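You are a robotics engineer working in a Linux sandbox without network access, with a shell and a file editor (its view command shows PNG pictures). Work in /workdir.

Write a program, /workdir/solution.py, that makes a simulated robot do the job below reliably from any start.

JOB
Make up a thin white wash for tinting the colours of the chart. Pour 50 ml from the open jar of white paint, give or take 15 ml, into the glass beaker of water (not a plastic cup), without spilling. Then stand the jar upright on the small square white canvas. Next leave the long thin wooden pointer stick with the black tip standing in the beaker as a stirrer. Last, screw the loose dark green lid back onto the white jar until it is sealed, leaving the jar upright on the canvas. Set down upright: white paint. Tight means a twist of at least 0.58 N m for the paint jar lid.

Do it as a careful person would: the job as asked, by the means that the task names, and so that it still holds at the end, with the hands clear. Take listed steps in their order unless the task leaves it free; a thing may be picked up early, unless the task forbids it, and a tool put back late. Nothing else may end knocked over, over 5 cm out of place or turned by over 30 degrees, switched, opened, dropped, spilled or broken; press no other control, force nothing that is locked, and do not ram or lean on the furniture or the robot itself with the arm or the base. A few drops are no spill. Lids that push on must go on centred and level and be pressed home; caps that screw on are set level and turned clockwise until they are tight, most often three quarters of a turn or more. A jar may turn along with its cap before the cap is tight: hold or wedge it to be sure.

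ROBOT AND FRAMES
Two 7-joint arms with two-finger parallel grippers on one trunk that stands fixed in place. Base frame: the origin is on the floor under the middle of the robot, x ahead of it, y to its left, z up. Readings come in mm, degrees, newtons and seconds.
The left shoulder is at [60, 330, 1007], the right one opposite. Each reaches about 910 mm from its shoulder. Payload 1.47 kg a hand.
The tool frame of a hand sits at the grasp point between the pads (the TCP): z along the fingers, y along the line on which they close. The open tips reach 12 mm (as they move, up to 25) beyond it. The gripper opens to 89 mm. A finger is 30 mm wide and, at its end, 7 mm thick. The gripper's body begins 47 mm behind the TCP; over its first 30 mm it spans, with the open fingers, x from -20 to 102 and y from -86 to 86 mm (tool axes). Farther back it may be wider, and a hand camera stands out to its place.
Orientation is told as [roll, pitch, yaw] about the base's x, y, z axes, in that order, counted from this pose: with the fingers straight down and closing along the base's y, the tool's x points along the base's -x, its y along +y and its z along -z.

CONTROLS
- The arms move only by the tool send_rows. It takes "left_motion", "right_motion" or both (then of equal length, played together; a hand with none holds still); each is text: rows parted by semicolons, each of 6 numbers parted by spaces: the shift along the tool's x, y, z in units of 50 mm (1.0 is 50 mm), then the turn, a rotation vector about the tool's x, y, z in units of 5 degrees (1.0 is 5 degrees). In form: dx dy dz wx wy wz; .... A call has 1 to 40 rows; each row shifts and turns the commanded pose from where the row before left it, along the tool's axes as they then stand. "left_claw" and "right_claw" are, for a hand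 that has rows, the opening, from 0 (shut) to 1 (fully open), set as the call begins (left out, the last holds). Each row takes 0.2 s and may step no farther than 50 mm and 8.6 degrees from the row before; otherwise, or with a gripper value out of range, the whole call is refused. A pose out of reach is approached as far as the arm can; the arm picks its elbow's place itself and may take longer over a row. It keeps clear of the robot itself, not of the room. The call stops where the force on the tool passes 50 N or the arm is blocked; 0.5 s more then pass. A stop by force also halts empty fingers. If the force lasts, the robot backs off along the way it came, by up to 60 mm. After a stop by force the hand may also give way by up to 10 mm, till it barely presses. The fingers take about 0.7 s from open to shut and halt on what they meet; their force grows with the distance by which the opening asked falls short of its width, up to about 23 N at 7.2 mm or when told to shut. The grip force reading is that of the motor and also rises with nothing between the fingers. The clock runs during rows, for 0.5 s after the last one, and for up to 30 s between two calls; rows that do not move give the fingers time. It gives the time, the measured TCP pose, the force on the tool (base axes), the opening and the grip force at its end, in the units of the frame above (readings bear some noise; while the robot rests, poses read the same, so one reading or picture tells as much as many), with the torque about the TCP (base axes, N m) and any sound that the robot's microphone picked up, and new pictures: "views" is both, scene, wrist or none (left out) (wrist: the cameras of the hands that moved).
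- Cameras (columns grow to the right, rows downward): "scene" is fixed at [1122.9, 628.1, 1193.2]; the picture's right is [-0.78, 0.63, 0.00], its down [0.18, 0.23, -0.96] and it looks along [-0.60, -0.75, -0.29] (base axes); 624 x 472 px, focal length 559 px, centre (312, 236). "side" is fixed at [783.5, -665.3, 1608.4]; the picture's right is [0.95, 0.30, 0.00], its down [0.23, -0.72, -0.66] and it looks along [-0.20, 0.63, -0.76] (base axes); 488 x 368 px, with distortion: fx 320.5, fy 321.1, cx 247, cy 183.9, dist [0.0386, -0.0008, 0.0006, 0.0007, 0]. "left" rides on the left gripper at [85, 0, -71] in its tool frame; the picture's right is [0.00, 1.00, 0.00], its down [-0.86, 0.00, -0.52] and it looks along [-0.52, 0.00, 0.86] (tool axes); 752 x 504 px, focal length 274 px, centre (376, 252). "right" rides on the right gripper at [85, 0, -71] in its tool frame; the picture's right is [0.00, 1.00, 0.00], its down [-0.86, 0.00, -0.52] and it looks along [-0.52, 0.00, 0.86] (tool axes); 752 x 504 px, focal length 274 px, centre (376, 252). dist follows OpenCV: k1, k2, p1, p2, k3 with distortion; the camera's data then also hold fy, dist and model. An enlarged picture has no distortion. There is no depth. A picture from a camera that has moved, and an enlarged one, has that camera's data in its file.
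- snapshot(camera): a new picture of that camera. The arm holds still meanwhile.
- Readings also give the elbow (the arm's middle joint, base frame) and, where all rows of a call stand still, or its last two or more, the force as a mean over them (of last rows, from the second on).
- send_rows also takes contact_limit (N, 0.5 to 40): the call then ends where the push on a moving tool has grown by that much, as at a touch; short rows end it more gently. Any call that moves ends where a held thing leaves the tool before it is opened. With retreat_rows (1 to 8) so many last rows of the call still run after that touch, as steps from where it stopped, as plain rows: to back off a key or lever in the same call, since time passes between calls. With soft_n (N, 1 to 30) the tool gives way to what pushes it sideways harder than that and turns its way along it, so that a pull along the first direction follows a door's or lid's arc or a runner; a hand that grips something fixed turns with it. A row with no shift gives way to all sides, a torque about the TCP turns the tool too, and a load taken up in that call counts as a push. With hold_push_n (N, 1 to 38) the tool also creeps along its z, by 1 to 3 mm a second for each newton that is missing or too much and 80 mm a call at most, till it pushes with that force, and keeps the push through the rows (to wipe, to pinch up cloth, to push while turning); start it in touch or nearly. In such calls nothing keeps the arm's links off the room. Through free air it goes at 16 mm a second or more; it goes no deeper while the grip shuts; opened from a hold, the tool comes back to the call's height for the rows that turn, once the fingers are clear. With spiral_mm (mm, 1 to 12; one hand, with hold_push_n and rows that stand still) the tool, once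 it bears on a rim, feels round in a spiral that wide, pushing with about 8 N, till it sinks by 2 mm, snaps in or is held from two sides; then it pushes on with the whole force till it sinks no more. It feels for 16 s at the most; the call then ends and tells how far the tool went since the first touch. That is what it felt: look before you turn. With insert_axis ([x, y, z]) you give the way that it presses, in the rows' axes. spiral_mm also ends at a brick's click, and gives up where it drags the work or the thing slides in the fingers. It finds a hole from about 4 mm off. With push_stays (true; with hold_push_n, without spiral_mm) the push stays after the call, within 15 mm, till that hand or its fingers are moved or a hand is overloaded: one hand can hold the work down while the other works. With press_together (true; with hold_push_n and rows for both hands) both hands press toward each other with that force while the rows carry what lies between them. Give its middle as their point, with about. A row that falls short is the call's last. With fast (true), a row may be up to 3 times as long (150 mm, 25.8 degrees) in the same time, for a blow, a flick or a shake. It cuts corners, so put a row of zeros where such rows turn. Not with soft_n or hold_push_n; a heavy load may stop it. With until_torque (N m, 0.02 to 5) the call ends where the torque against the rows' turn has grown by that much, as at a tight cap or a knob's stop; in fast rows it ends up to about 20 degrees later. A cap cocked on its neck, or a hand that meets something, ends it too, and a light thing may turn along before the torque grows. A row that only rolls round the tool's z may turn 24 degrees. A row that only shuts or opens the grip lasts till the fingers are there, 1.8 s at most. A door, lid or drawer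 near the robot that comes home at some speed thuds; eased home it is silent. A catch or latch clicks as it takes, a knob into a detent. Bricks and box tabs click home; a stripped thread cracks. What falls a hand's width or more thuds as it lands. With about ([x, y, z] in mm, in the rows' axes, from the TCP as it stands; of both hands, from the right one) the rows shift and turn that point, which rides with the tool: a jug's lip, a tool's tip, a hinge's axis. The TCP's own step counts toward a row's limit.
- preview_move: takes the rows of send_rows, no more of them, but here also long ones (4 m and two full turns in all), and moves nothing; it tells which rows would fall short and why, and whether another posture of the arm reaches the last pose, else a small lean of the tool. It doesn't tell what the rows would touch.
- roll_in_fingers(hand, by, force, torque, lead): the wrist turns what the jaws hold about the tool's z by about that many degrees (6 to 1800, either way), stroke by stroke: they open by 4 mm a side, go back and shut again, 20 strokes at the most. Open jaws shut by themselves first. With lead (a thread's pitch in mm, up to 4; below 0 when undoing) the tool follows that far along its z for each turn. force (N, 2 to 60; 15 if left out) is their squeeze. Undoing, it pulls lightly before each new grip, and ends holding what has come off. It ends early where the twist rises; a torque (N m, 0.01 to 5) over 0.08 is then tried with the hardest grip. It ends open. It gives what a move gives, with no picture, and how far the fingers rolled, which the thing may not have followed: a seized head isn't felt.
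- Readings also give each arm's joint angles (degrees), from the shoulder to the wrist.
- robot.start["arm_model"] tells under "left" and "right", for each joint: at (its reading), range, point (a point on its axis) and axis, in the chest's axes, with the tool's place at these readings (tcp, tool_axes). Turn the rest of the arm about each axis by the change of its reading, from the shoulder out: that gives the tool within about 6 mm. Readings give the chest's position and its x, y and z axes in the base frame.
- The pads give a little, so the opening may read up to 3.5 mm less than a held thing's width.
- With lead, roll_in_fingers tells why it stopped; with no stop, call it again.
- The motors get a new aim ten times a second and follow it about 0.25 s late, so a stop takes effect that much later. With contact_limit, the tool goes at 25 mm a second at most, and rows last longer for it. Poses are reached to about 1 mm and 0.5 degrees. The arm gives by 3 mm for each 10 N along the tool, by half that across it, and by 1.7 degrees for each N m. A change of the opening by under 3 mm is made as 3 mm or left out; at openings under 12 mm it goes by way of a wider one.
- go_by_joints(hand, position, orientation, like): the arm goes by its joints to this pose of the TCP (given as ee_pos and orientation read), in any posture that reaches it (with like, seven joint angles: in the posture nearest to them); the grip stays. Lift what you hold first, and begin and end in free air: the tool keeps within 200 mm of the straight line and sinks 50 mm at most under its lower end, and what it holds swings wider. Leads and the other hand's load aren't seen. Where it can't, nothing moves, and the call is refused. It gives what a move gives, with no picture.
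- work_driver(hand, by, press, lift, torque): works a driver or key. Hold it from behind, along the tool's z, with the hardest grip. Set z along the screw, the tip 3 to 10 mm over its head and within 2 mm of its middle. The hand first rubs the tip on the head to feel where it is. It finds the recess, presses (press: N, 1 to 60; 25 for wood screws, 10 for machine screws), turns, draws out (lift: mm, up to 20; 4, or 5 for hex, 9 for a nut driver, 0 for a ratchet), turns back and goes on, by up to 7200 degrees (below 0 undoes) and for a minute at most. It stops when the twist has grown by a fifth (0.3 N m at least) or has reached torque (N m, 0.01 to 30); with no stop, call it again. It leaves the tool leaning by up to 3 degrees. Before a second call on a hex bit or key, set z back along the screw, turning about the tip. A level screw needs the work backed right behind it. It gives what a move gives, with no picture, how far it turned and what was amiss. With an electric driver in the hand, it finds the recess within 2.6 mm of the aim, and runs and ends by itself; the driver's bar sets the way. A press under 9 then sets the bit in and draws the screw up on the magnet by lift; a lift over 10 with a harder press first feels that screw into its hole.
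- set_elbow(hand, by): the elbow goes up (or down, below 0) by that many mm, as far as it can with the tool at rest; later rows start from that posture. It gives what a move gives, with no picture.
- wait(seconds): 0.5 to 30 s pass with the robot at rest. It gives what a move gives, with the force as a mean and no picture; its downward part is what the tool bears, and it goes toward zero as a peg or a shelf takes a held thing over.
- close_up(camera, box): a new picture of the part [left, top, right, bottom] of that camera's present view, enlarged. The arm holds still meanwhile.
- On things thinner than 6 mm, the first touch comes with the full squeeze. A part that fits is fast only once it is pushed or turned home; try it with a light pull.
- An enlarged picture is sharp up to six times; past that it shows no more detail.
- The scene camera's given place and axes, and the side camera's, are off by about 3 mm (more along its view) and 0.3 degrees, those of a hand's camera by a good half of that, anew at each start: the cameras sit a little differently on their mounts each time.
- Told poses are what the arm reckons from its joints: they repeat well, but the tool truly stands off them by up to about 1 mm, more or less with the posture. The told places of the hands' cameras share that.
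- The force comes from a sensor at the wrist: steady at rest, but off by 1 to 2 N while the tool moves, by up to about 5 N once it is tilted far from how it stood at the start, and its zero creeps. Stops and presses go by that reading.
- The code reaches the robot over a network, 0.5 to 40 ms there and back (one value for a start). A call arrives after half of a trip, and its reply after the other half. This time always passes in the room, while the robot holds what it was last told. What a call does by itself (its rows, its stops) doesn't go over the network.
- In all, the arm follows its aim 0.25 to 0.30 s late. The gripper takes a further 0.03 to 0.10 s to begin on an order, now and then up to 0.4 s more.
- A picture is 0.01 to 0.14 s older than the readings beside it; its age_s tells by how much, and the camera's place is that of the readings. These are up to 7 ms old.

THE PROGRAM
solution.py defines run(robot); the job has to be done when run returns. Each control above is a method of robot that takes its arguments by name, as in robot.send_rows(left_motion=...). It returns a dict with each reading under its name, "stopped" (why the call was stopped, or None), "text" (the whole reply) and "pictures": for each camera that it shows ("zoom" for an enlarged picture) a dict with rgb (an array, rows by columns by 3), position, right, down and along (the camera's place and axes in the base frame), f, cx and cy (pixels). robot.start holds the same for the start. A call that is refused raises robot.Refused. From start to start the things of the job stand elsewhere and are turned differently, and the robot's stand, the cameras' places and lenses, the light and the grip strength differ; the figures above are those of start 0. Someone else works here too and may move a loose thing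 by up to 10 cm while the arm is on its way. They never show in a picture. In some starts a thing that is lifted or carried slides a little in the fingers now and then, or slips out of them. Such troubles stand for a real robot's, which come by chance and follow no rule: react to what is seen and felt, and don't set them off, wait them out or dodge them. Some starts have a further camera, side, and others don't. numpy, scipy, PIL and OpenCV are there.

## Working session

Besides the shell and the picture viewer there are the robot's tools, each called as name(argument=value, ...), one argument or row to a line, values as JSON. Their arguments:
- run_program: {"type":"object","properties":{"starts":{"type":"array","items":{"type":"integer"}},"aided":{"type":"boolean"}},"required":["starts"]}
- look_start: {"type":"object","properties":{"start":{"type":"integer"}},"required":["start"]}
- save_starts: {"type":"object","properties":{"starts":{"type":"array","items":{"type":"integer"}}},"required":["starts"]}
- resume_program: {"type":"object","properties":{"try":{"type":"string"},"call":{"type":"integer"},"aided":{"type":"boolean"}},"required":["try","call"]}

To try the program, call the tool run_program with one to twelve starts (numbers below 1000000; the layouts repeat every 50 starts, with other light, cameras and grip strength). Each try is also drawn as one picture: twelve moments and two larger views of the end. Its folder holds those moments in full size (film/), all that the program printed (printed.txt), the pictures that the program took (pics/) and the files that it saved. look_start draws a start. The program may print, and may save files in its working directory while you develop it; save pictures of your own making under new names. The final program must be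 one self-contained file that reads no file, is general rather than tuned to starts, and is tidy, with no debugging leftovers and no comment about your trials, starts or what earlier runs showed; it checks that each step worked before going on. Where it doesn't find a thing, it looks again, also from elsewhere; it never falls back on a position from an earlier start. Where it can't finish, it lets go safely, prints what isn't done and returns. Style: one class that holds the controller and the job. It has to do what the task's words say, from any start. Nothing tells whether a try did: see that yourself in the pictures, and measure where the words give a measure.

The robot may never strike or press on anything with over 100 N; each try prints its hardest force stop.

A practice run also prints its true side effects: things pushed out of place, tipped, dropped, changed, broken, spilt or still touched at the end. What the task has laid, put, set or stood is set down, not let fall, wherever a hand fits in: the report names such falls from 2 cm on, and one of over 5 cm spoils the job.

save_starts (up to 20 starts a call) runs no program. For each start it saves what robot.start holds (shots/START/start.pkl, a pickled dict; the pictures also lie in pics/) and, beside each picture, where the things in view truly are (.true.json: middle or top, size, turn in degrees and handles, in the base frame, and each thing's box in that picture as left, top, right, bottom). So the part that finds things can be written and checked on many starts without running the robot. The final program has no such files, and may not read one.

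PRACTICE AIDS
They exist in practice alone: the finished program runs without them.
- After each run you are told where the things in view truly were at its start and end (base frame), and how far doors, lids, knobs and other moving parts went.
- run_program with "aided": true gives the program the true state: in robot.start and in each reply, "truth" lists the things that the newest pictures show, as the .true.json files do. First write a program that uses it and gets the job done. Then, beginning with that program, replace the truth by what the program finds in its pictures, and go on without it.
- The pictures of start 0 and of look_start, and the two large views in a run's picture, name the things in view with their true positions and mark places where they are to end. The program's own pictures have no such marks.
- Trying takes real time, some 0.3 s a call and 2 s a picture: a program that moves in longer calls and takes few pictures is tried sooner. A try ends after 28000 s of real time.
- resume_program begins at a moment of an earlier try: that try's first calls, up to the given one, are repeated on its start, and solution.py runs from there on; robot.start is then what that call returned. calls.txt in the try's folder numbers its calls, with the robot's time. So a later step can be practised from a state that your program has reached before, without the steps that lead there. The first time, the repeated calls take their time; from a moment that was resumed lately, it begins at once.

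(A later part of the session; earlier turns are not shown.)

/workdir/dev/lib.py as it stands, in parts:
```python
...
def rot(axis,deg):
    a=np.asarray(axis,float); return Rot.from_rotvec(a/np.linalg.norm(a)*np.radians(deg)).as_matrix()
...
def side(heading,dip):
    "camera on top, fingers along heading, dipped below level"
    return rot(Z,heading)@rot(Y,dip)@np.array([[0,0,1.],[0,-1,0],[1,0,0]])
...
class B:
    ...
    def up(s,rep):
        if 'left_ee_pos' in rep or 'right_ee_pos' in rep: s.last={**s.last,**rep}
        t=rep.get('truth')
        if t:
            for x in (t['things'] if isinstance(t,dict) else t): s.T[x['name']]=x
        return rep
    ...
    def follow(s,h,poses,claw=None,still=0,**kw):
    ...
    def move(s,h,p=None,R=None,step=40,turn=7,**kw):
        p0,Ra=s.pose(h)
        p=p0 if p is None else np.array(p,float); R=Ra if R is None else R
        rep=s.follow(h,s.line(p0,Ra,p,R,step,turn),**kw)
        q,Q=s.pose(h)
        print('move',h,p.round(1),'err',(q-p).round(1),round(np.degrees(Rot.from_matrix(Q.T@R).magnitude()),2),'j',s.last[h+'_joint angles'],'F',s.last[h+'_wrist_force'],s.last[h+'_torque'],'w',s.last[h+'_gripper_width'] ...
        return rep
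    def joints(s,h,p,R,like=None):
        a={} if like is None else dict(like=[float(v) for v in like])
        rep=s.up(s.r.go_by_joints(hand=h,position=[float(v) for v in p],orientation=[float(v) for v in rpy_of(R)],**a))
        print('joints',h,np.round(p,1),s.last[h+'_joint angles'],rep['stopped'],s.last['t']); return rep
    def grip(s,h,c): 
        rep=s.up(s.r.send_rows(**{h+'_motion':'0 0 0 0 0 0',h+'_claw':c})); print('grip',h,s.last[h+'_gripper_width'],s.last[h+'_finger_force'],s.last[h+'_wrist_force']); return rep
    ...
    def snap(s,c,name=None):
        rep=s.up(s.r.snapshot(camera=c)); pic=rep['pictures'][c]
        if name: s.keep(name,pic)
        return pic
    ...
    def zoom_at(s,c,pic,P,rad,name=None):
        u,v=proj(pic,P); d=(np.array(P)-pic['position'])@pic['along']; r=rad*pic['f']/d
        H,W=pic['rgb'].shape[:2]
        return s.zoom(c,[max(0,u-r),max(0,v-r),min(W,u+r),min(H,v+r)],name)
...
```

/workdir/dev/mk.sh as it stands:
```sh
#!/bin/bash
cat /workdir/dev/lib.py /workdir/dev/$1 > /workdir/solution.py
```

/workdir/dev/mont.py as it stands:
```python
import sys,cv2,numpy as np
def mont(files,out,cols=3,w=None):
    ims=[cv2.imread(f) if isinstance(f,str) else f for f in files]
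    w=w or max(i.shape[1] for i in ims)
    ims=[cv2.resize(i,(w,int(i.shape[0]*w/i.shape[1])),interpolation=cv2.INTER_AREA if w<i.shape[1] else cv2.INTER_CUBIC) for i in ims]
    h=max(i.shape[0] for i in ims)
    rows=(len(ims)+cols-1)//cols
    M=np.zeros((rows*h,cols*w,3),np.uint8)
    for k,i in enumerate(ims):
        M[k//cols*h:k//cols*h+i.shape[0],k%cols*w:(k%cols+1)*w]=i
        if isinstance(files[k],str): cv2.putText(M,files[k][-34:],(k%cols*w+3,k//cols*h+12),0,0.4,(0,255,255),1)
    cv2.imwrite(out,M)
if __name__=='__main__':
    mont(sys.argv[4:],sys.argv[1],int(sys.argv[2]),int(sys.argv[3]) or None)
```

View /workdir/v/a.png

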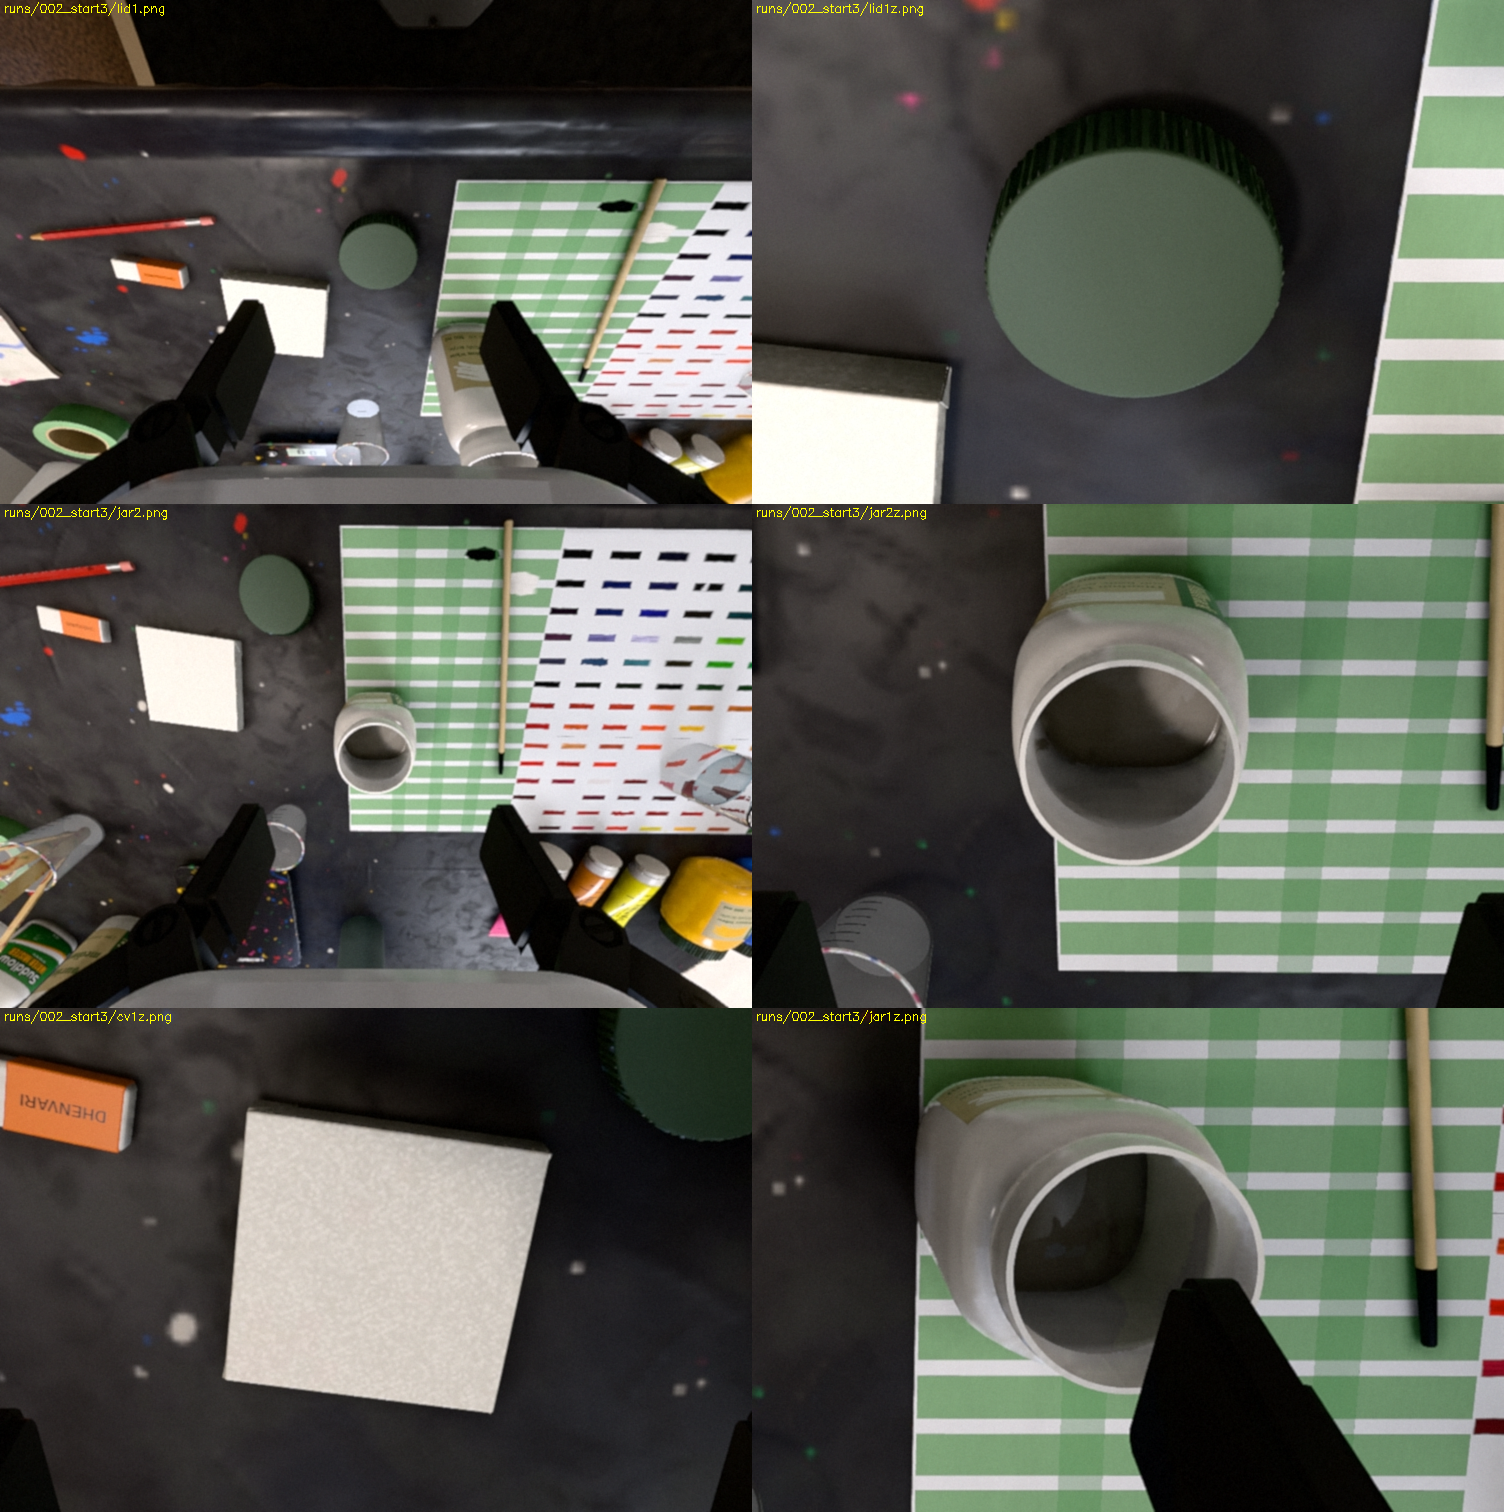

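View /workdir/v/b.png

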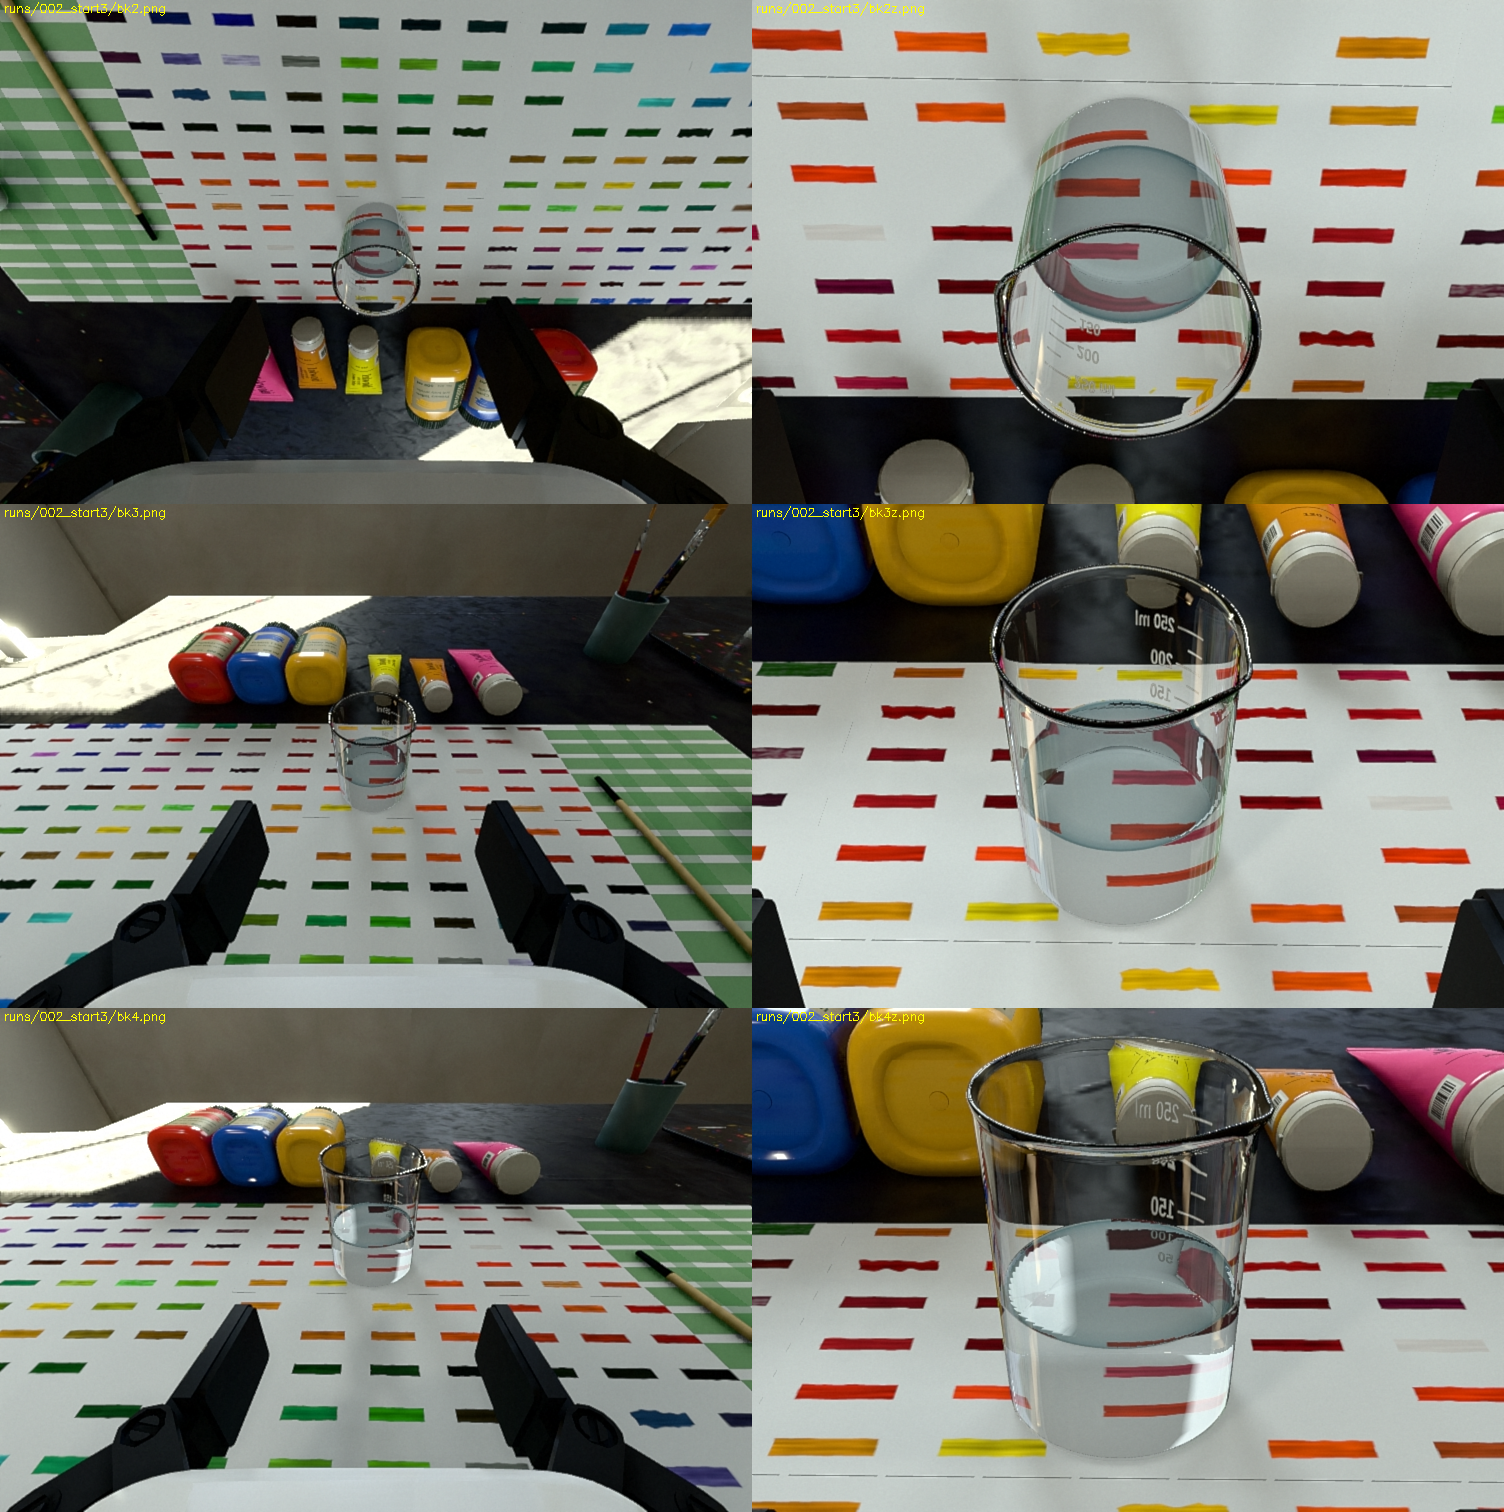

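View /workdir/v/c.png

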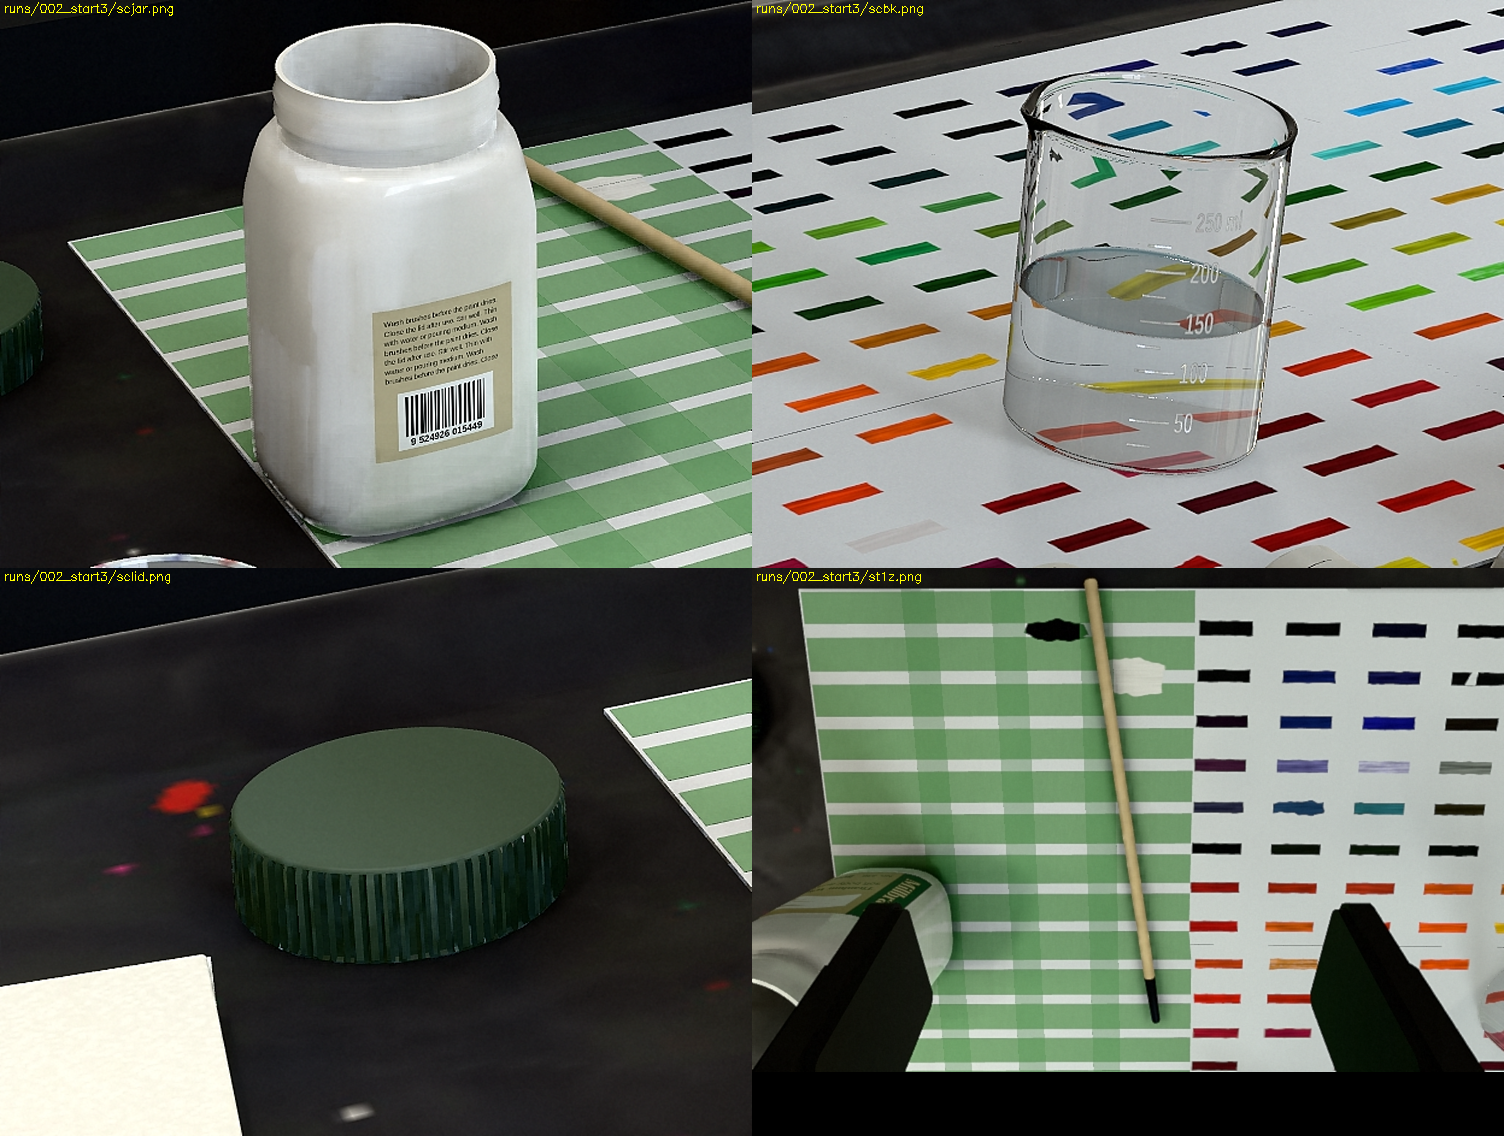

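```bash
cd /workdir; cat >> dev/lib.py <<'E'
class Arm:
    def __init__(s,start,h):
        m=start['arm_model'][h]; C=np.array(start['chest axes']).T; c=np.array(start['chest position'])
        s.at=np.array(m['at']); s.lim=np.array(m['range']); s.P=np.array(m['point'])@C.T+c; s.A=np.array(m['axis'])@C.T
        s.A/=np.linalg.norm(s.A,axis=1)[:,None]
        s.tcp=C@m['tcp']+c; s.R=C@np.array(m['tool_axes']).T
    def fk(s,q):
        R=np.eye(3); t=np.zeros(3); P=[];A=[]
        Rs=Rot.from_rotvec(s.A*np.radians(q-s.at)[:,None]).as_matrix()
        for p,a,r in zip(s.P,s.A,Rs):
            P.append(R@p+t);A.append(R@a)
            t=t+R@(p-r@p); R=R@r
        return R@s.tcp+t,R@s.R,np.array(P),np.array(A)
    def ik(s,p,R,q,n=150,rest=None):
        q=np.array(q,float)
        for i in range(n):
            t,Q,P,A=s.fk(q)
            e=np.r_[(p-t)/200,Rot.from_matrix(R@Q.T).as_rotvec()]
            J=np.vstack([np.cross(A,t-P).T/200,A.T])
            Ji=J.T@np.linalg.inv(J@J.T+0.003*np.eye(6))
            g=np.zeros(7); g[2]=-np.radians(q[2])*0.2*(i<n-40)
            d=Ji@e+(np.eye(7)-Ji@J)@g
            d*=min(1,0.3/np.abs(d).max())
            q=np.clip(q+np.degrees(d),s.lim[:,0]+1,s.lim[:,1]-1); q[3]=max(q[3],25)
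        return q,np.linalg.norm(e[:3])*200,np.degrees(np.linalg.norm(e[3:]))
E
cat > dev/k1.py <<'E'
from lib import *
np.set_printoptions(suppress=True,linewidth=200,precision=0)
st=pickle.load(open('../shots/0/start.pkl','rb'))
L,Rr=Arm(st,'left'),Arm(st,'right')
print(L.fk(np.array([-38.8, 35.0, 34.5, 157.4, -3.8, -80.0, -20.1]))[:2], side(0,15))
def t(a,p,R,q=[0,30,0,100,0,0,0],lab=''):
    q,e,r=a.ik(np.array(p,float),R,q); P=a.fk(q)[2]
    print(lab,np.array(p),q,round(e,1),round(r,1),'elbow',P[3],'wrist',P[4]); return q
for d in (15,25):
  for p in ([720,-100,826],[720,-50,826],[620,0,826],[530,0,850],[620,-100,826],[800,-150,826],[540,50,826],[450,50,850]):
    t(L,p,side(0,d),lab=f'L dip{d}')
for bk in ([678,354],[840,371],[772,138],[860,100]):
    q=[0,30,0,100,0,0,0]
    for th in (0,30,60,90):
        q=t(L,[bk[0],bk[1]+80,890],rot(X,th)@side(0,15),q,lab=f'pour {th}')
for p in ([741,-391,897],[741,-391,940],[741,-173,940],[573,-256,897],[490,-150,775],[720,0,850],[720,0,920]):
    t(Rr,p,side(0,90),lab='R down')
for p in ([720,-100,826],[720,0,826],[620,0,826],[530,0,850],[530,-100,850],[573,-256,842],[480,-256,870]):
    t(Rr,p,side(0,15),lab='R side')
E
cd dev; python3 k1.py
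```

```text
(array([545., 354., 896.]), array([[ 0., -0.,  1.],
       [ 0., -1., -0.],
       [ 1.,  0., -0.]])) [[ 0.  0.  1.]
 [ 0. -1.  0.]
 [ 1.  0. -0.]]
L dip15 [ 720 -100  826] [ 83.  94. -75.  83.   9.  -1.  83.] 0.0 0.0 elbow [148.  48. 973.] wrist [479. -25. 881.]
L dip15 [720 -50 826] [ 47.  76.  -0.  59.  68. -49. -42.] 0.0 0.0 elbow [ 264.  114. 1025.] wrist [ 467. -101.  835.]
L dip15 [620   0 826] [ 49.  58.  -0. 102.  55. -63. -16.] 0.0 0.0 elbow [ 241.  120. 1117.] wrist [363. -22. 819.]
L dip15 [530   0 850] [ 58.  49.  -0. 119.  62. -69. -11.] 0.0 0.0 elbow [ 194.  112. 1160.] wrist [272. -15. 842.]
L dip15 [ 620 -100  826] [ 57.  71.  -0.  71.  73. -58. -38.] 0.0 0.0 elbow [ 219.   83. 1053.] wrist [ 366. -146.  832.]
L dip15 [ 800 -150  826] [ 39.  83.  -1.  32. -95.  37. 111.] 159.3 15.2 elbow [292. 144. 992.] wrist [561. -70. 921.]
L dip15 [540  50 826] [ 52.  51.  -0. 125.  53. -73.  -3.] 0.0 0.0 elbow [ 220.  125. 1153.] wrist [282.  46. 817.]
L dip15 [450  50 850] [ 65.  43.  -0. 138.  64. -76.   1.] 0.0 0.0 elbow [ 162.  114. 1185.] wrist [192.  52. 840.]
L dip25 [ 720 -100  826] [ 75.  75. -61.  81. -25.   2.  95.] 0.0 0.0 elbow [ 181.   63. 1056.] wrist [499. -24. 936.]
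L dip25 [720 -50 826] [ 79.  80. -60.  89.  39.  -6.  37.] 0.0 0.0 elbow [ 160.   51. 1030.] wrist [471.  -4. 875.]
L dip25 [620   0 826] [ 50.  52.  -0. 104.  62. -51. -24.] 0.0 0.0 elbow [ 230.  130. 1148.] wrist [367. -30. 867.]
L dip25 [530   0 850] [ 59.  42.  -0. 120.  68. -57. -19.] 0.0 0.0 elbow [ 182.  130. 1190.] wrist [276. -24. 889.]
L dip25 [ 620 -100  826] [ 98.  81. -66. 102.  30.  -1.  55.] 0.0 0.0 elbow [  65.   34. 1033.] wrist [378. -38. 891.]
L dip25 [ 800 -150  826] [ 45.  82. -25.  32. -48.  29.  88.] 175.5 16.3 elbow [286. 136. 998.] wrist [563. -70. 935.]
L dip25 [540  50 826] [ 52.  42.  -0. 128.  56. -60.  -8.] 0.0 0.0 elbow [ 204.  143. 1188.] wrist [285.  39. 862.]
L dip25 [450  50 850] [ 65.  34.  -0. 140.  67. -63.  -5.] 0.0 0.0 elbow [ 148.  141. 1220.] wrist [194.  43. 886.]
pour 0 [678 434 890] [-17.  40.   0. 128. -18. -63.   4.] 0.0 0.0 elbow [ 278.  396. 1199.] wrist [420. 439. 881.]
pour 30 [678 434 890] [-11.  41.  -0. 129.  -4. -67. -30.] 0.0 0.0 elbow [ 287.  374. 1194.] wrist [423. 401. 871.]
pour 60 [678 434 890] [ -7.  46.  -0. 126.   6. -74. -62.] 0.0 0.0 elbow [ 305.  360. 1174.] wrist [430. 375. 847.]
pour 90 [678 434 890] [ -6.  52.  -0. 121.   9. -83. -91.] 0.0 0.0 elbow [ 323.  357. 1145.] wrist [440. 369. 814.]
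pour 0 [840 451 890] [-15.  59.   0.  86. -22. -41.  13.] 0.0 0.0 elbow [ 328.  401. 1115.] wrist [582. 468. 882.]
pour 30 [840 451 890] [-10.  59.  -0.  88.  -3. -43. -29.] 0.0 0.0 elbow [ 334.  376. 1114.] wrist [584. 419. 871.]
pour 60 [840 451 890] [ -6.  63.  -0.  84.   9. -50. -66.] 0.0 0.0 elbow [ 344.  360. 1092.] wrist [594. 387. 847.]
pour 90 [840 451 890] [ -5.  70.  -0.  77.  12. -57. -96.] 0.0 0.0 elbow [ 352.  356. 1058.] wrist [604. 379. 814.]
pour 0 [772 218 890] [ 15.  49.  -0. 106.  19. -51.  -8.] 0.0 0.0 elbow [ 307.  263. 1159.] wrist [514. 207. 881.]
pour 30 [772 218 890] [ 20.  52.  -0. 101.  34. -54. -46.] 0.0 0.0 elbow [ 309.  240. 1144.] wrist [520. 164. 874.]
pour 60 [772 218 890] [ 22.  59.  -0.  93.  41. -60. -79.] 0.0 0.0 elbow [ 317.  225. 1115.] wrist [530. 137. 850.]
pour 90 [772 218 890] [  23.   65.   -0.   86.   41.  -68. -108.] 0.0 0.0 elbow [ 326.  220. 1082.] wrist [540. 131. 818.]
pour 0 [860 180 890] [ 18.  64.  -0.  75.  30. -37. -20.] 0.0 0.0 elbow [ 332.  242. 1090.] wrist [603. 154. 885.]
pour 30 [860 180 890] [ 22.  70.  -0.  62.  51. -39. -67.] 0.0 0.0 elbow [ 331.  218. 1058.] wrist [614. 102. 885.]
pour 60 [860 180 890] [  25.   82.   -0.   42.   61.  -44. -108.] 0.0 0.0 elbow [330. 206. 998.] wrist [628.  69. 871.]
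pour 90 [860 180 890] [  33.   94.  -36.   30.   90.  -38. -132.] 3.4 1.1 elbow [320. 200. 943.] wrist [629.  73. 835.]
R down [ 741 -391  897] [-5. 49.  0. 56. -0. 75. -5.] 0.0 0.0 elbow [ 316. -353. 1157.] wrist [ 665. -384. 1144.]
R down [ 741 -391  940] [-5. 50.  0. 48. -0. 82. -5.] 0.0 0.0 elbow [ 317. -353. 1155.] wrist [ 665. -384. 1187.]
R down [ 741 -173  940] [13. 61. -0. 27. -0. 91. 13.] 0.0 0.0 elbow [ 335. -267. 1102.] wrist [ 667. -190. 1187.]
R down [ 573 -256  897] [  8.  13.  -0. 112.   0.  54.   8.] 0.0 0.0 elbow [ 177. -313. 1280.] wrist [ 498. -267. 1144.]
R down [ 490 -150  775] [ 23.  18.  -0. 129.   0.  32.  23.] 0.0 0.0 elbow [ 190. -276. 1269.] wrist [ 420. -179. 1022.]
R down [720   0 850] [27. 78.  0. 25. -0. 89. 27.] 108.5 11.5 elbow [ 326. -197. 1019.] wrist [ 640.  -40. 1020.]
R down [720   0 920] [27. 75.  0. 25. -0. 98. 27.] 159.6 18.3 elbow [ 325. -197. 1033.] wrist [ 639.  -40. 1051.]
R side [ 720 -100  826] [ 32.  59.  -0. 100.  37. -58. -13.] 0.0 0.0 elbow [ 298. -184. 1111.] wrist [462. -83. 818.]
R side [720   0 826] [ 42.  68.  -0.  78.  55. -52. -28.] 0.0 0.0 elbow [ 276. -134. 1068.] wrist [464.  36. 825.]
R side [620   0 826] [ 49.  58.  -0. 102.  55. -63. -16.] 0.0 0.0 elbow [ 241. -120. 1116.] wrist [363.  22. 819.]
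R side [530   0 850] [ 58.  49.  -0. 119.  62. -69. -11.] 0.0 0.0 elbow [ 194. -112. 1160.] wrist [272.  15. 842.]
R side [ 530 -100  850] [ 47.  43.  -0. 137.  47. -76.   1.] 0.0 0.0 elbow [ 222. -154. 1184.] wrist [ 272. -101.  840.]
R side [ 573 -256  842] [ 16.  44.  -0. 145.  15. -83.   2.] 0.0 0.0 elbow [ 291. -266. 1183.] wrist [ 315. -259.  832.]
R side [ 480 -256  870] [ 22.  37.   0. 163.  21. -94.   7.] 0.0 0.0 elbow [ 263. -249. 1209.] wrist [ 222. -266.  861.]
```

```bash
cd /workdir; cat > dev/e2.py <<'E'
def run(robot):
    b=B(robot); T=b.T; np.set_printoptions(suppress=True)
    L,Rr=Arm(robot.start,'left'),Arm(robot.start,'right')
    A=dict(left=L,right=Rr)
    def gj(h,p,R):
        q,e,r=A[h].ik(np.array(p,float),R,[0,30,0,100,0,0,0]); b.joints(h,p,R,q)
    def weigh(h,sec=3,lab=''):
        rep=b.up(robot.wait(seconds=sec)); print('weigh',lab,rep['t'],rep[h+'_mean force'],rep[h+'_torque'],rep['right_mean force']); return rep[h+'_mean force'][2]
    gj('left',[500,250,1020],side(0,55)); gj('right',[500,-220,1020],side(0,55))
    b.snap('left','ovL'); b.snap('right','ovR')
    jar=np.array(T['white paint jar']['centre']); bk=np.array(T['brush water pot']['centre']); cv=np.array(T['mini canvas']['centre'])
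    R=side(0,24)
    g=np.array([jar[0]-8,jar[1],761+72.])
    b.move('left',g-R[:,2]*100+[0,0,60],R)
    b.move('left',g-R[:,2]*100,R); b.snap('left','pre')
    b.move('left',g,R,step=20); b.snap('left','at')
    for i in range(4): weigh('left',3,'empty')
    b.grip('left',0)
    b.move('left',g+[0,0,15],R,step=5)
    for i in range(6): weigh('left',3,'full')
    b.snap('left','held')
    b.move('left',g+[0,0,125],R,step=12)
    lip=np.array([8,-30.4,54.5]) # from TCP, upright
    def pour(th,off=18,h=30):
        Q=rot(X,th); return np.array([bk[0],bk[1]+off,856+h])-Q@lip,Q@R
    p,_=pour(0,60,60)
    b.move('left',[p[0],p[1],g[2]+125],R,step=15)
    b.move('left',p,R,step=12)
    d=bk[:2]-[60,-330]; hd=np.degrees(np.arctan2(d[1],d[0])); D=np.linalg.norm(d); d/=D
    q=np.array([60,-330])+d*min(800,D-220)
    b.move('right',[q[0]-60,q[1]-100,930],side(hd,25)); b.move('right',[*q,830],side(hd,20),still=3)
    pic=b.snap('right','w0'); b.zoom_at('right',pic,bk+[0,0,15],75,'w0z')
    weigh('left',3,'up')
    cur=(0,60,60)
    def tilt(to,turn=3):
        nonlocal cur
        n=int(np.ceil(abs(to[0]-cur[0])/turn)); a=np.array(cur); c=np.array(to)
        b.follow('left',[pour(*(a+(c-a)*k/n)) for k in range(1,n+1)]); cur=to
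    tilt((30,35,35))
    f0=weigh('left',2,30)
    for th in range(36,90,2):
        tilt((th,18,max(18,10+18/np.tan(np.radians(th-12)))),1)
        f=weigh('left',3,th)
        b.zoom_at('right',pic,bk+[0,0,15],75,f'p{th}z')
        if th%4==0: b.snap('left',f'p{th}l')
    tilt((30,35,35)); tilt((0,60,60)); weigh('left',3,'up');b.zoom_at('right',pic,bk+[0,0,15],75,'w1z')
E
dev/mk.sh e2.py
```

```text
(no output)
```

run_program(
  starts=[1],
  aided=true,
)

```text
start 1: the program ran to its end; ended at 210 s after 131 calls; force stops 0; side effects: jar white is still touched; picture: runs/003_start1/film.png
truly, at the start (base frame, mm): white paint jar middle [670.0, -50.0, 824.0], turned -90.0 degrees; brush water pot middle [783.0, 220.0, 809.0], turned -139.0 degrees; mini canvas middle [696.0, -358.0, 768.0], turned 127.0 degrees; pointer stick middle [606.0, 94.0, 765.0], turned 8.0 degrees; masking tape strip middle [486.0, 25.0, 761.0], turned -90.0 degrees; masking tape strip middle [511.0, 25.0, 761.0], turned -90.0 degrees; paint jar lid middle [540.0, -150.0, 771.0], turned -90.0 degrees; taped chart of green mixes middle [584.0, 191.0, 761.0], turned -90.0 degrees; masking tape strip middle [536.0, 25.0, 761.0], turned -90.0 degrees; masking tape strip middle [561.0, 25.0, 761.0], turned -90.0 degrees; masking tape strip middle [586.0, 25.0, 761.0], turned -90.0 degrees
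truly, at the end (base frame, mm): white paint jar middle [783.0, 311.0, 854.0], turned -90.0 degrees; brush water pot middle [784.0, 216.0, 809.0], turned -138.0 degrees; mini canvas middle [696.0, -358.0, 768.0], turned 127.0 degrees; pointer stick middle [606.0, 95.0, 765.0], turned 8.0 degrees; long tape strip middle [654.0, 80.0, 761.0], turned -90.0 degrees; masking tape strip middle [612.0, 25.0, 761.0], turned -90.0 degrees; masking tape strip middle [586.0, 25.0, 761.0], turned -90.0 degrees; masking tape strip middle [637.0, 25.0, 761.0], turned -90.0 degrees; long tape strip middle [654.0, 31.0, 761.0], turned -90.0 degrees; masking tape strip middle [561.0, 25.0, 761.0], turned -90.0 degrees; masking tape strip middle [662.0, 25.0, 761.0], turned -90.0 degrees; masking tape strip middle [536.0, 25.0, 761.0], turned -90.0 degrees; ochre tube lid middle [857.0, 270.0, 783.0], turned to -0.0 degrees (shut 0.0, open 150.0); masking tape strip middle [688.0, 26.0, 761.0], turned -90.0 degrees; taped chart of green mixes middle [584.0, 191.0, 761.0], turned -90.0 degrees; lemon tube lid middle [872.0, 340.0, 783.0], turned to -0.0 degrees (shut 0.0, open 150.0)
truly, parts that move: ochre tube lid turns from 0 (shut) to 150 (open) degrees: -0 at the start, -0 to -0 on the way, -0 at the end; lemon tube lid turns from 0 (shut) to 150 (open) degrees: -0 at the start, -0 to -0 on the way, -0 at the end; magenta tube lid turns from 0 (shut) to 150 (open) degrees: 0 at the start, 0 to 0 on the way, 0 at the end
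r [-0.3 -0.   0. ] 0.42 j [-18.7, 31.1, 57.2, 142.3, 11.2, -47.2, -32.7] F [0.9, 0.5, 1.2] [-0.13, 0.15, 0.05] w 88.8 t 65.2
move right [607.9  86.8 830. ] err [-0.6 -1.1 -1.5] 0.32 j [4.9, 62.2, 43.7, 112.3, 7.1, -55.3, -42.1] F [0.9, 0.5, 0.6] [-0.09, 0.08, 0.04] w 88.8 t 67.1
weigh up 70.7 [0.96, -0.18, -3.7] [0.01, -0.11, 0.02] [0.94, 0.5, 0.5]
weigh 30 75.8 [1.3, -0.58, -3.51] [0.01, -0.09, 0.09] [0.94, 0.51, 0.51]
weigh 36 81.1 [1.36, -0.47, -3.24] [0.01, -0.1, 0.11] [0.98, 0.46, 0.53]
weigh 38 85.6 [1.33, -0.64, -3.49] [0.03, -0.07, 0.14] [0.97, 0.49, 0.51]
weigh 40 90.2 [1.39, -0.52, -3.47] [0.02, -0.1, 0.14] [0.99, 0.52, 0.48]
weigh 42 94.7 [1.31, -0.54, -3.45] [0.01, -0.07, 0.14] [1.0, 0.52, 0.53]
weigh 44 99.3 [1.41, -0.55, -3.27] [0.02, -0.07, 0.12] [1.11, 0.5, 0.57]
weigh 46 103.8 [1.42, -0.64, -3.58] [0.02, -0.1, 0.12] [1.23, 0.51, 0.6]
weigh 48 108.4 [1.37, -0.76, -3.66] [0.03, -0.11, 0.15] [1.26, 0.6, 0.57]
weigh 50 112.9 [1.56, -0.61, -3.63] [0.03, -0.08, 0.16] [1.26, 0.64, 0.55]
weigh 52 117.5 [1.6, -0.52, -3.61] [0.02, -0.11, 0.15] [1.29, 0.73, 0.54]
weigh 54 122.0 [1.55, -0.65, -3.64] [0.04, -0.11, 0.17] [1.3, 0.71, 0.55]
weigh 56 126.5 [1.66, -0.64, -3.64] [0.04, -0.11, 0.17] [1.37, 0.74, 0.61]
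weigh 58 131.1 [1.55, -0.78, -3.71] [0.04, -0.13, 0.17] [1.36, 0.7, 0.61]
weigh 60 135.7 [1.55, -0.75, -3.8] [0.05, -0.16, 0.19] [1.33, 0.69, 0.59]
weigh 62 140.2 [1.51, -0.66, -3.71] [0.03, -0.14, 0.16] [1.23, 0.71, 0.62]
weigh 64 144.8 [1.69, -0.59, -3.81] [0.04, -0.15, 0.17] [1.23, 0.68, 0.64]
weigh 66 149.3 [1.62, -0.74, -3.68] [0.04, -0.13, 0.19] [1.31, 0.66, 0.6]
weigh 68 153.9 [1.66, -0.57, -3.74] [0.04, -0.14, 0.14] [1.26, 0.62, 0.66]
weigh 70 158.4 [1.8, -0.66, -3.86] [0.05, -0.16, 0.17] [1.18, 0.64, 0.7]
weigh 72 163.0 [1.78, -0.82, -3.74] [0.05, -0.14, 0.2] [1.19, 0.64, 0.65]
weigh 74 167.5 [1.78, -0.81, -3.83] [0.06, -0.15, 0.21] [1.23, 0.61, 0.72]
weigh 76 172.1 [1.79, -0.69, -3.76] [0.04, -0.14, 0.19] [1.21, 0.62, 0.76]
weigh 78 176.6 [1.9, -0.65, -3.85] [0.05, -0.17, 0.2] [1.24, 0.65, 0.72]
weigh 80 181.2 [1.98, -0.54, -3.77] [0.06, -0.18, 0.18] [1.25, 0.66, 0.68]
weigh 82 185.7 [1.83, -0.7, -3.72] [0.08, -0.21, 0.21] [1.24, 0.68, 0.72]
weigh 84 190.2 [1.82, -0.63, -3.43] [0.07, -0.19, 0.19] [1.21, 0.72, 0.75]
weigh 86 194.8 [1.95, -0.57, -3.37] [0.08, -0.21, 0.18] [1.22, 0.67, 0.77]
weigh 88 199.3 [1.95, -0.78, -3.09] [0.07, -0.21, 0.22] [1.24, 0.71, 0.8]
weigh up 210.1 [0.91, -0.47, -2.88] [0.03, -0.12, 0.08] [1.15, 0.79, 0.82]
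```

```bash
cd /workdir; r=runs/003_start1; head -26 $r/printed.txt | cut -c1-220; python3 dev/mont.py v/a.png 3 620 $r/{w0,w0z,p36z,p60z,p76z,p78z,p80z,p82z,p84z,p86z,p88z,w1z}.png; python3 dev/mont.py v/b.png 3 620 $r/{ovL,ovR,pre,at,held,p40l,p60l,p72l,p76l,p80l,p84l,p88l}.png
```

```text
joints left [ 500  250 1020] [9.6, -27.2, 2.0, 148.0, -13.2, 25.4, 21.9] None 4.1
joints right [ 500 -220 1020] [15.7, -25.4, 0.1, 146.2, -19.9, 26.6, 31.3] None 8.2
move left [570.6 -50.  933.7] err [ 1.8  2.1 -0.9] 0.29 j [-75.3, -45.3, 106.6, 115.5, -76.6, 7.9, 130.8] F [1.7, 0.8, -1.6] [-0.05, -0.13, -0.07] w 88.8 t 10.7
move left [570.6 -50.  873.7] err [-1.3 -1.5  0.9] 0.2 j [-76.3, -57.5, 107.0, 113.2, -81.6, 2.6, 146.1] F [1.2, -0.5, -1.3] [0.02, -0.09, 0.07] w 88.8 t 11.6
move left [662. -50. 833.] err [-0.2 -0.9 -0.6] 0.04 j [-95.4, -68.2, 112.7, 94.2, -81.1, -1.5, 148.8] F [0.9, -0.4, -1.6] [0.02, -0.16, 0.06] w 88.8 t 13.4
weigh empty 17.0 [1.16, -0.25, -1.52] [0.01, -0.13, 0.03] [0.65, 0.05, 0.07]
weigh empty 20.5 [1.15, -0.26, -1.51] [0.02, -0.13, 0.05] [0.64, 0.07, 0.09]
weigh empty 24.0 [1.15, -0.26, -1.5] [0.01, -0.13, 0.04] [0.63, 0.08, 0.11]
weigh empty 27.5 [1.13, -0.27, -1.52] [0.01, -0.14, 0.04] [0.65, 0.07, 0.12]
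grip left 73.6 28.1 [0.9, -0.2, -1.5]
move left [662. -50. 848.] err [-0.1  0.4  0.2] 0.0 j [-95.3, -65.3, 112.9, 95.5, -80.1, -1.1, 145.3] F [1.1, -0.3, -3.6] [0.01, -0.09, 0.05] w 73.6 t 30.4
weigh full 33.9 [1.13, -0.43, -3.66] [0.02, -0.09, 0.05] [0.69, 0.02, 0.11]
weigh full 37.4 [1.09, -0.43, -3.64] [0.02, -0.09, 0.05] [0.71, 0.03, 0.16]
weigh full 41.0 [1.07, -0.42, -3.6] [0.02, -0.1, 0.06] [0.73, -0.01, 0.2]
weigh full 44.5 [1.05, -0.41, -3.59] [0.02, -0.08, 0.05] [0.8, -0.02, 0.19]
weigh full 48.0 [1.03, -0.37, -3.59] [0.02, -0.09, 0.06] [0.78, -0.03, 0.2]
weigh full 51.5 [1.0, -0.38, -3.61] [0.02, -0.11, 0.05] [0.74, -0.02, 0.22]
move left [662. -50. 958.] err [-0.2  0.  -1.2] 0.0 j [-97.3, -43.6, 120.3, 100.0, -73.2, 8.5, 119.2] F [0.7, -0.4, -3.9] [0.02, -0.15, 0.05] w 73.6 t 54.1
move left [775.  310.4 958. ] err [0.7 0.  0.3] 0.2 j [-132.8, -69.1, 97.2, 102.5, -41.2, -51.1, 95.1] F [1.0, -0.5, -3.6] [0.02, -0.12, 0.06] w 73.6 t 60.4
move left [775.  310.4 861.5] err [-0.5  1.3 -0.4] 0.2 j [-133.6, -81.4, 102.7, 103.9, -25.2, -53.3, 89.8] F [0.9, -0.2, -3.5] [0.0, -0.09, 0.03] w 73.6 t 62.9
move right [547.9 -13.2 930. ] err [-0.3 -0.   0. ] 0.42 j [-18.7, 31.1, 57.2, 142.3, 11.2, -47.2, -32.7] F [0.9, 0.5, 1.2] [-0.13, 0.15, 0.05] w 88.8 t 65.2
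move right [607.9  86.8 830. ] err [-0.6 -1.1 -1.5] 0.32 j [4.9, 62.2, 43.7, 112.3, 7.1, -55.3, -42.1] F [0.9, 0.5, 0.6] [-0.09, 0.08, 0.04] w 88.8 t 67.1
weigh up 70.7 [0.96, -0.18, -3.7] [0.01, -0.11, 0.02] [0.94, 0.5, 0.5]
weigh 30 75.8 [1.3, -0.58, -3.51] [0.01, -0.09, 0.09] [0.94, 0.51, 0.51]
weigh 36 81.1 [1.36, -0.47, -3.24] [0.01, -0.1, 0.11] [0.98, 0.46, 0.53]
weigh 38 85.6 [1.33, -0.64, -3.49] [0.03, -0.07, 0.14] [0.97, 0.49, 0.51]
```

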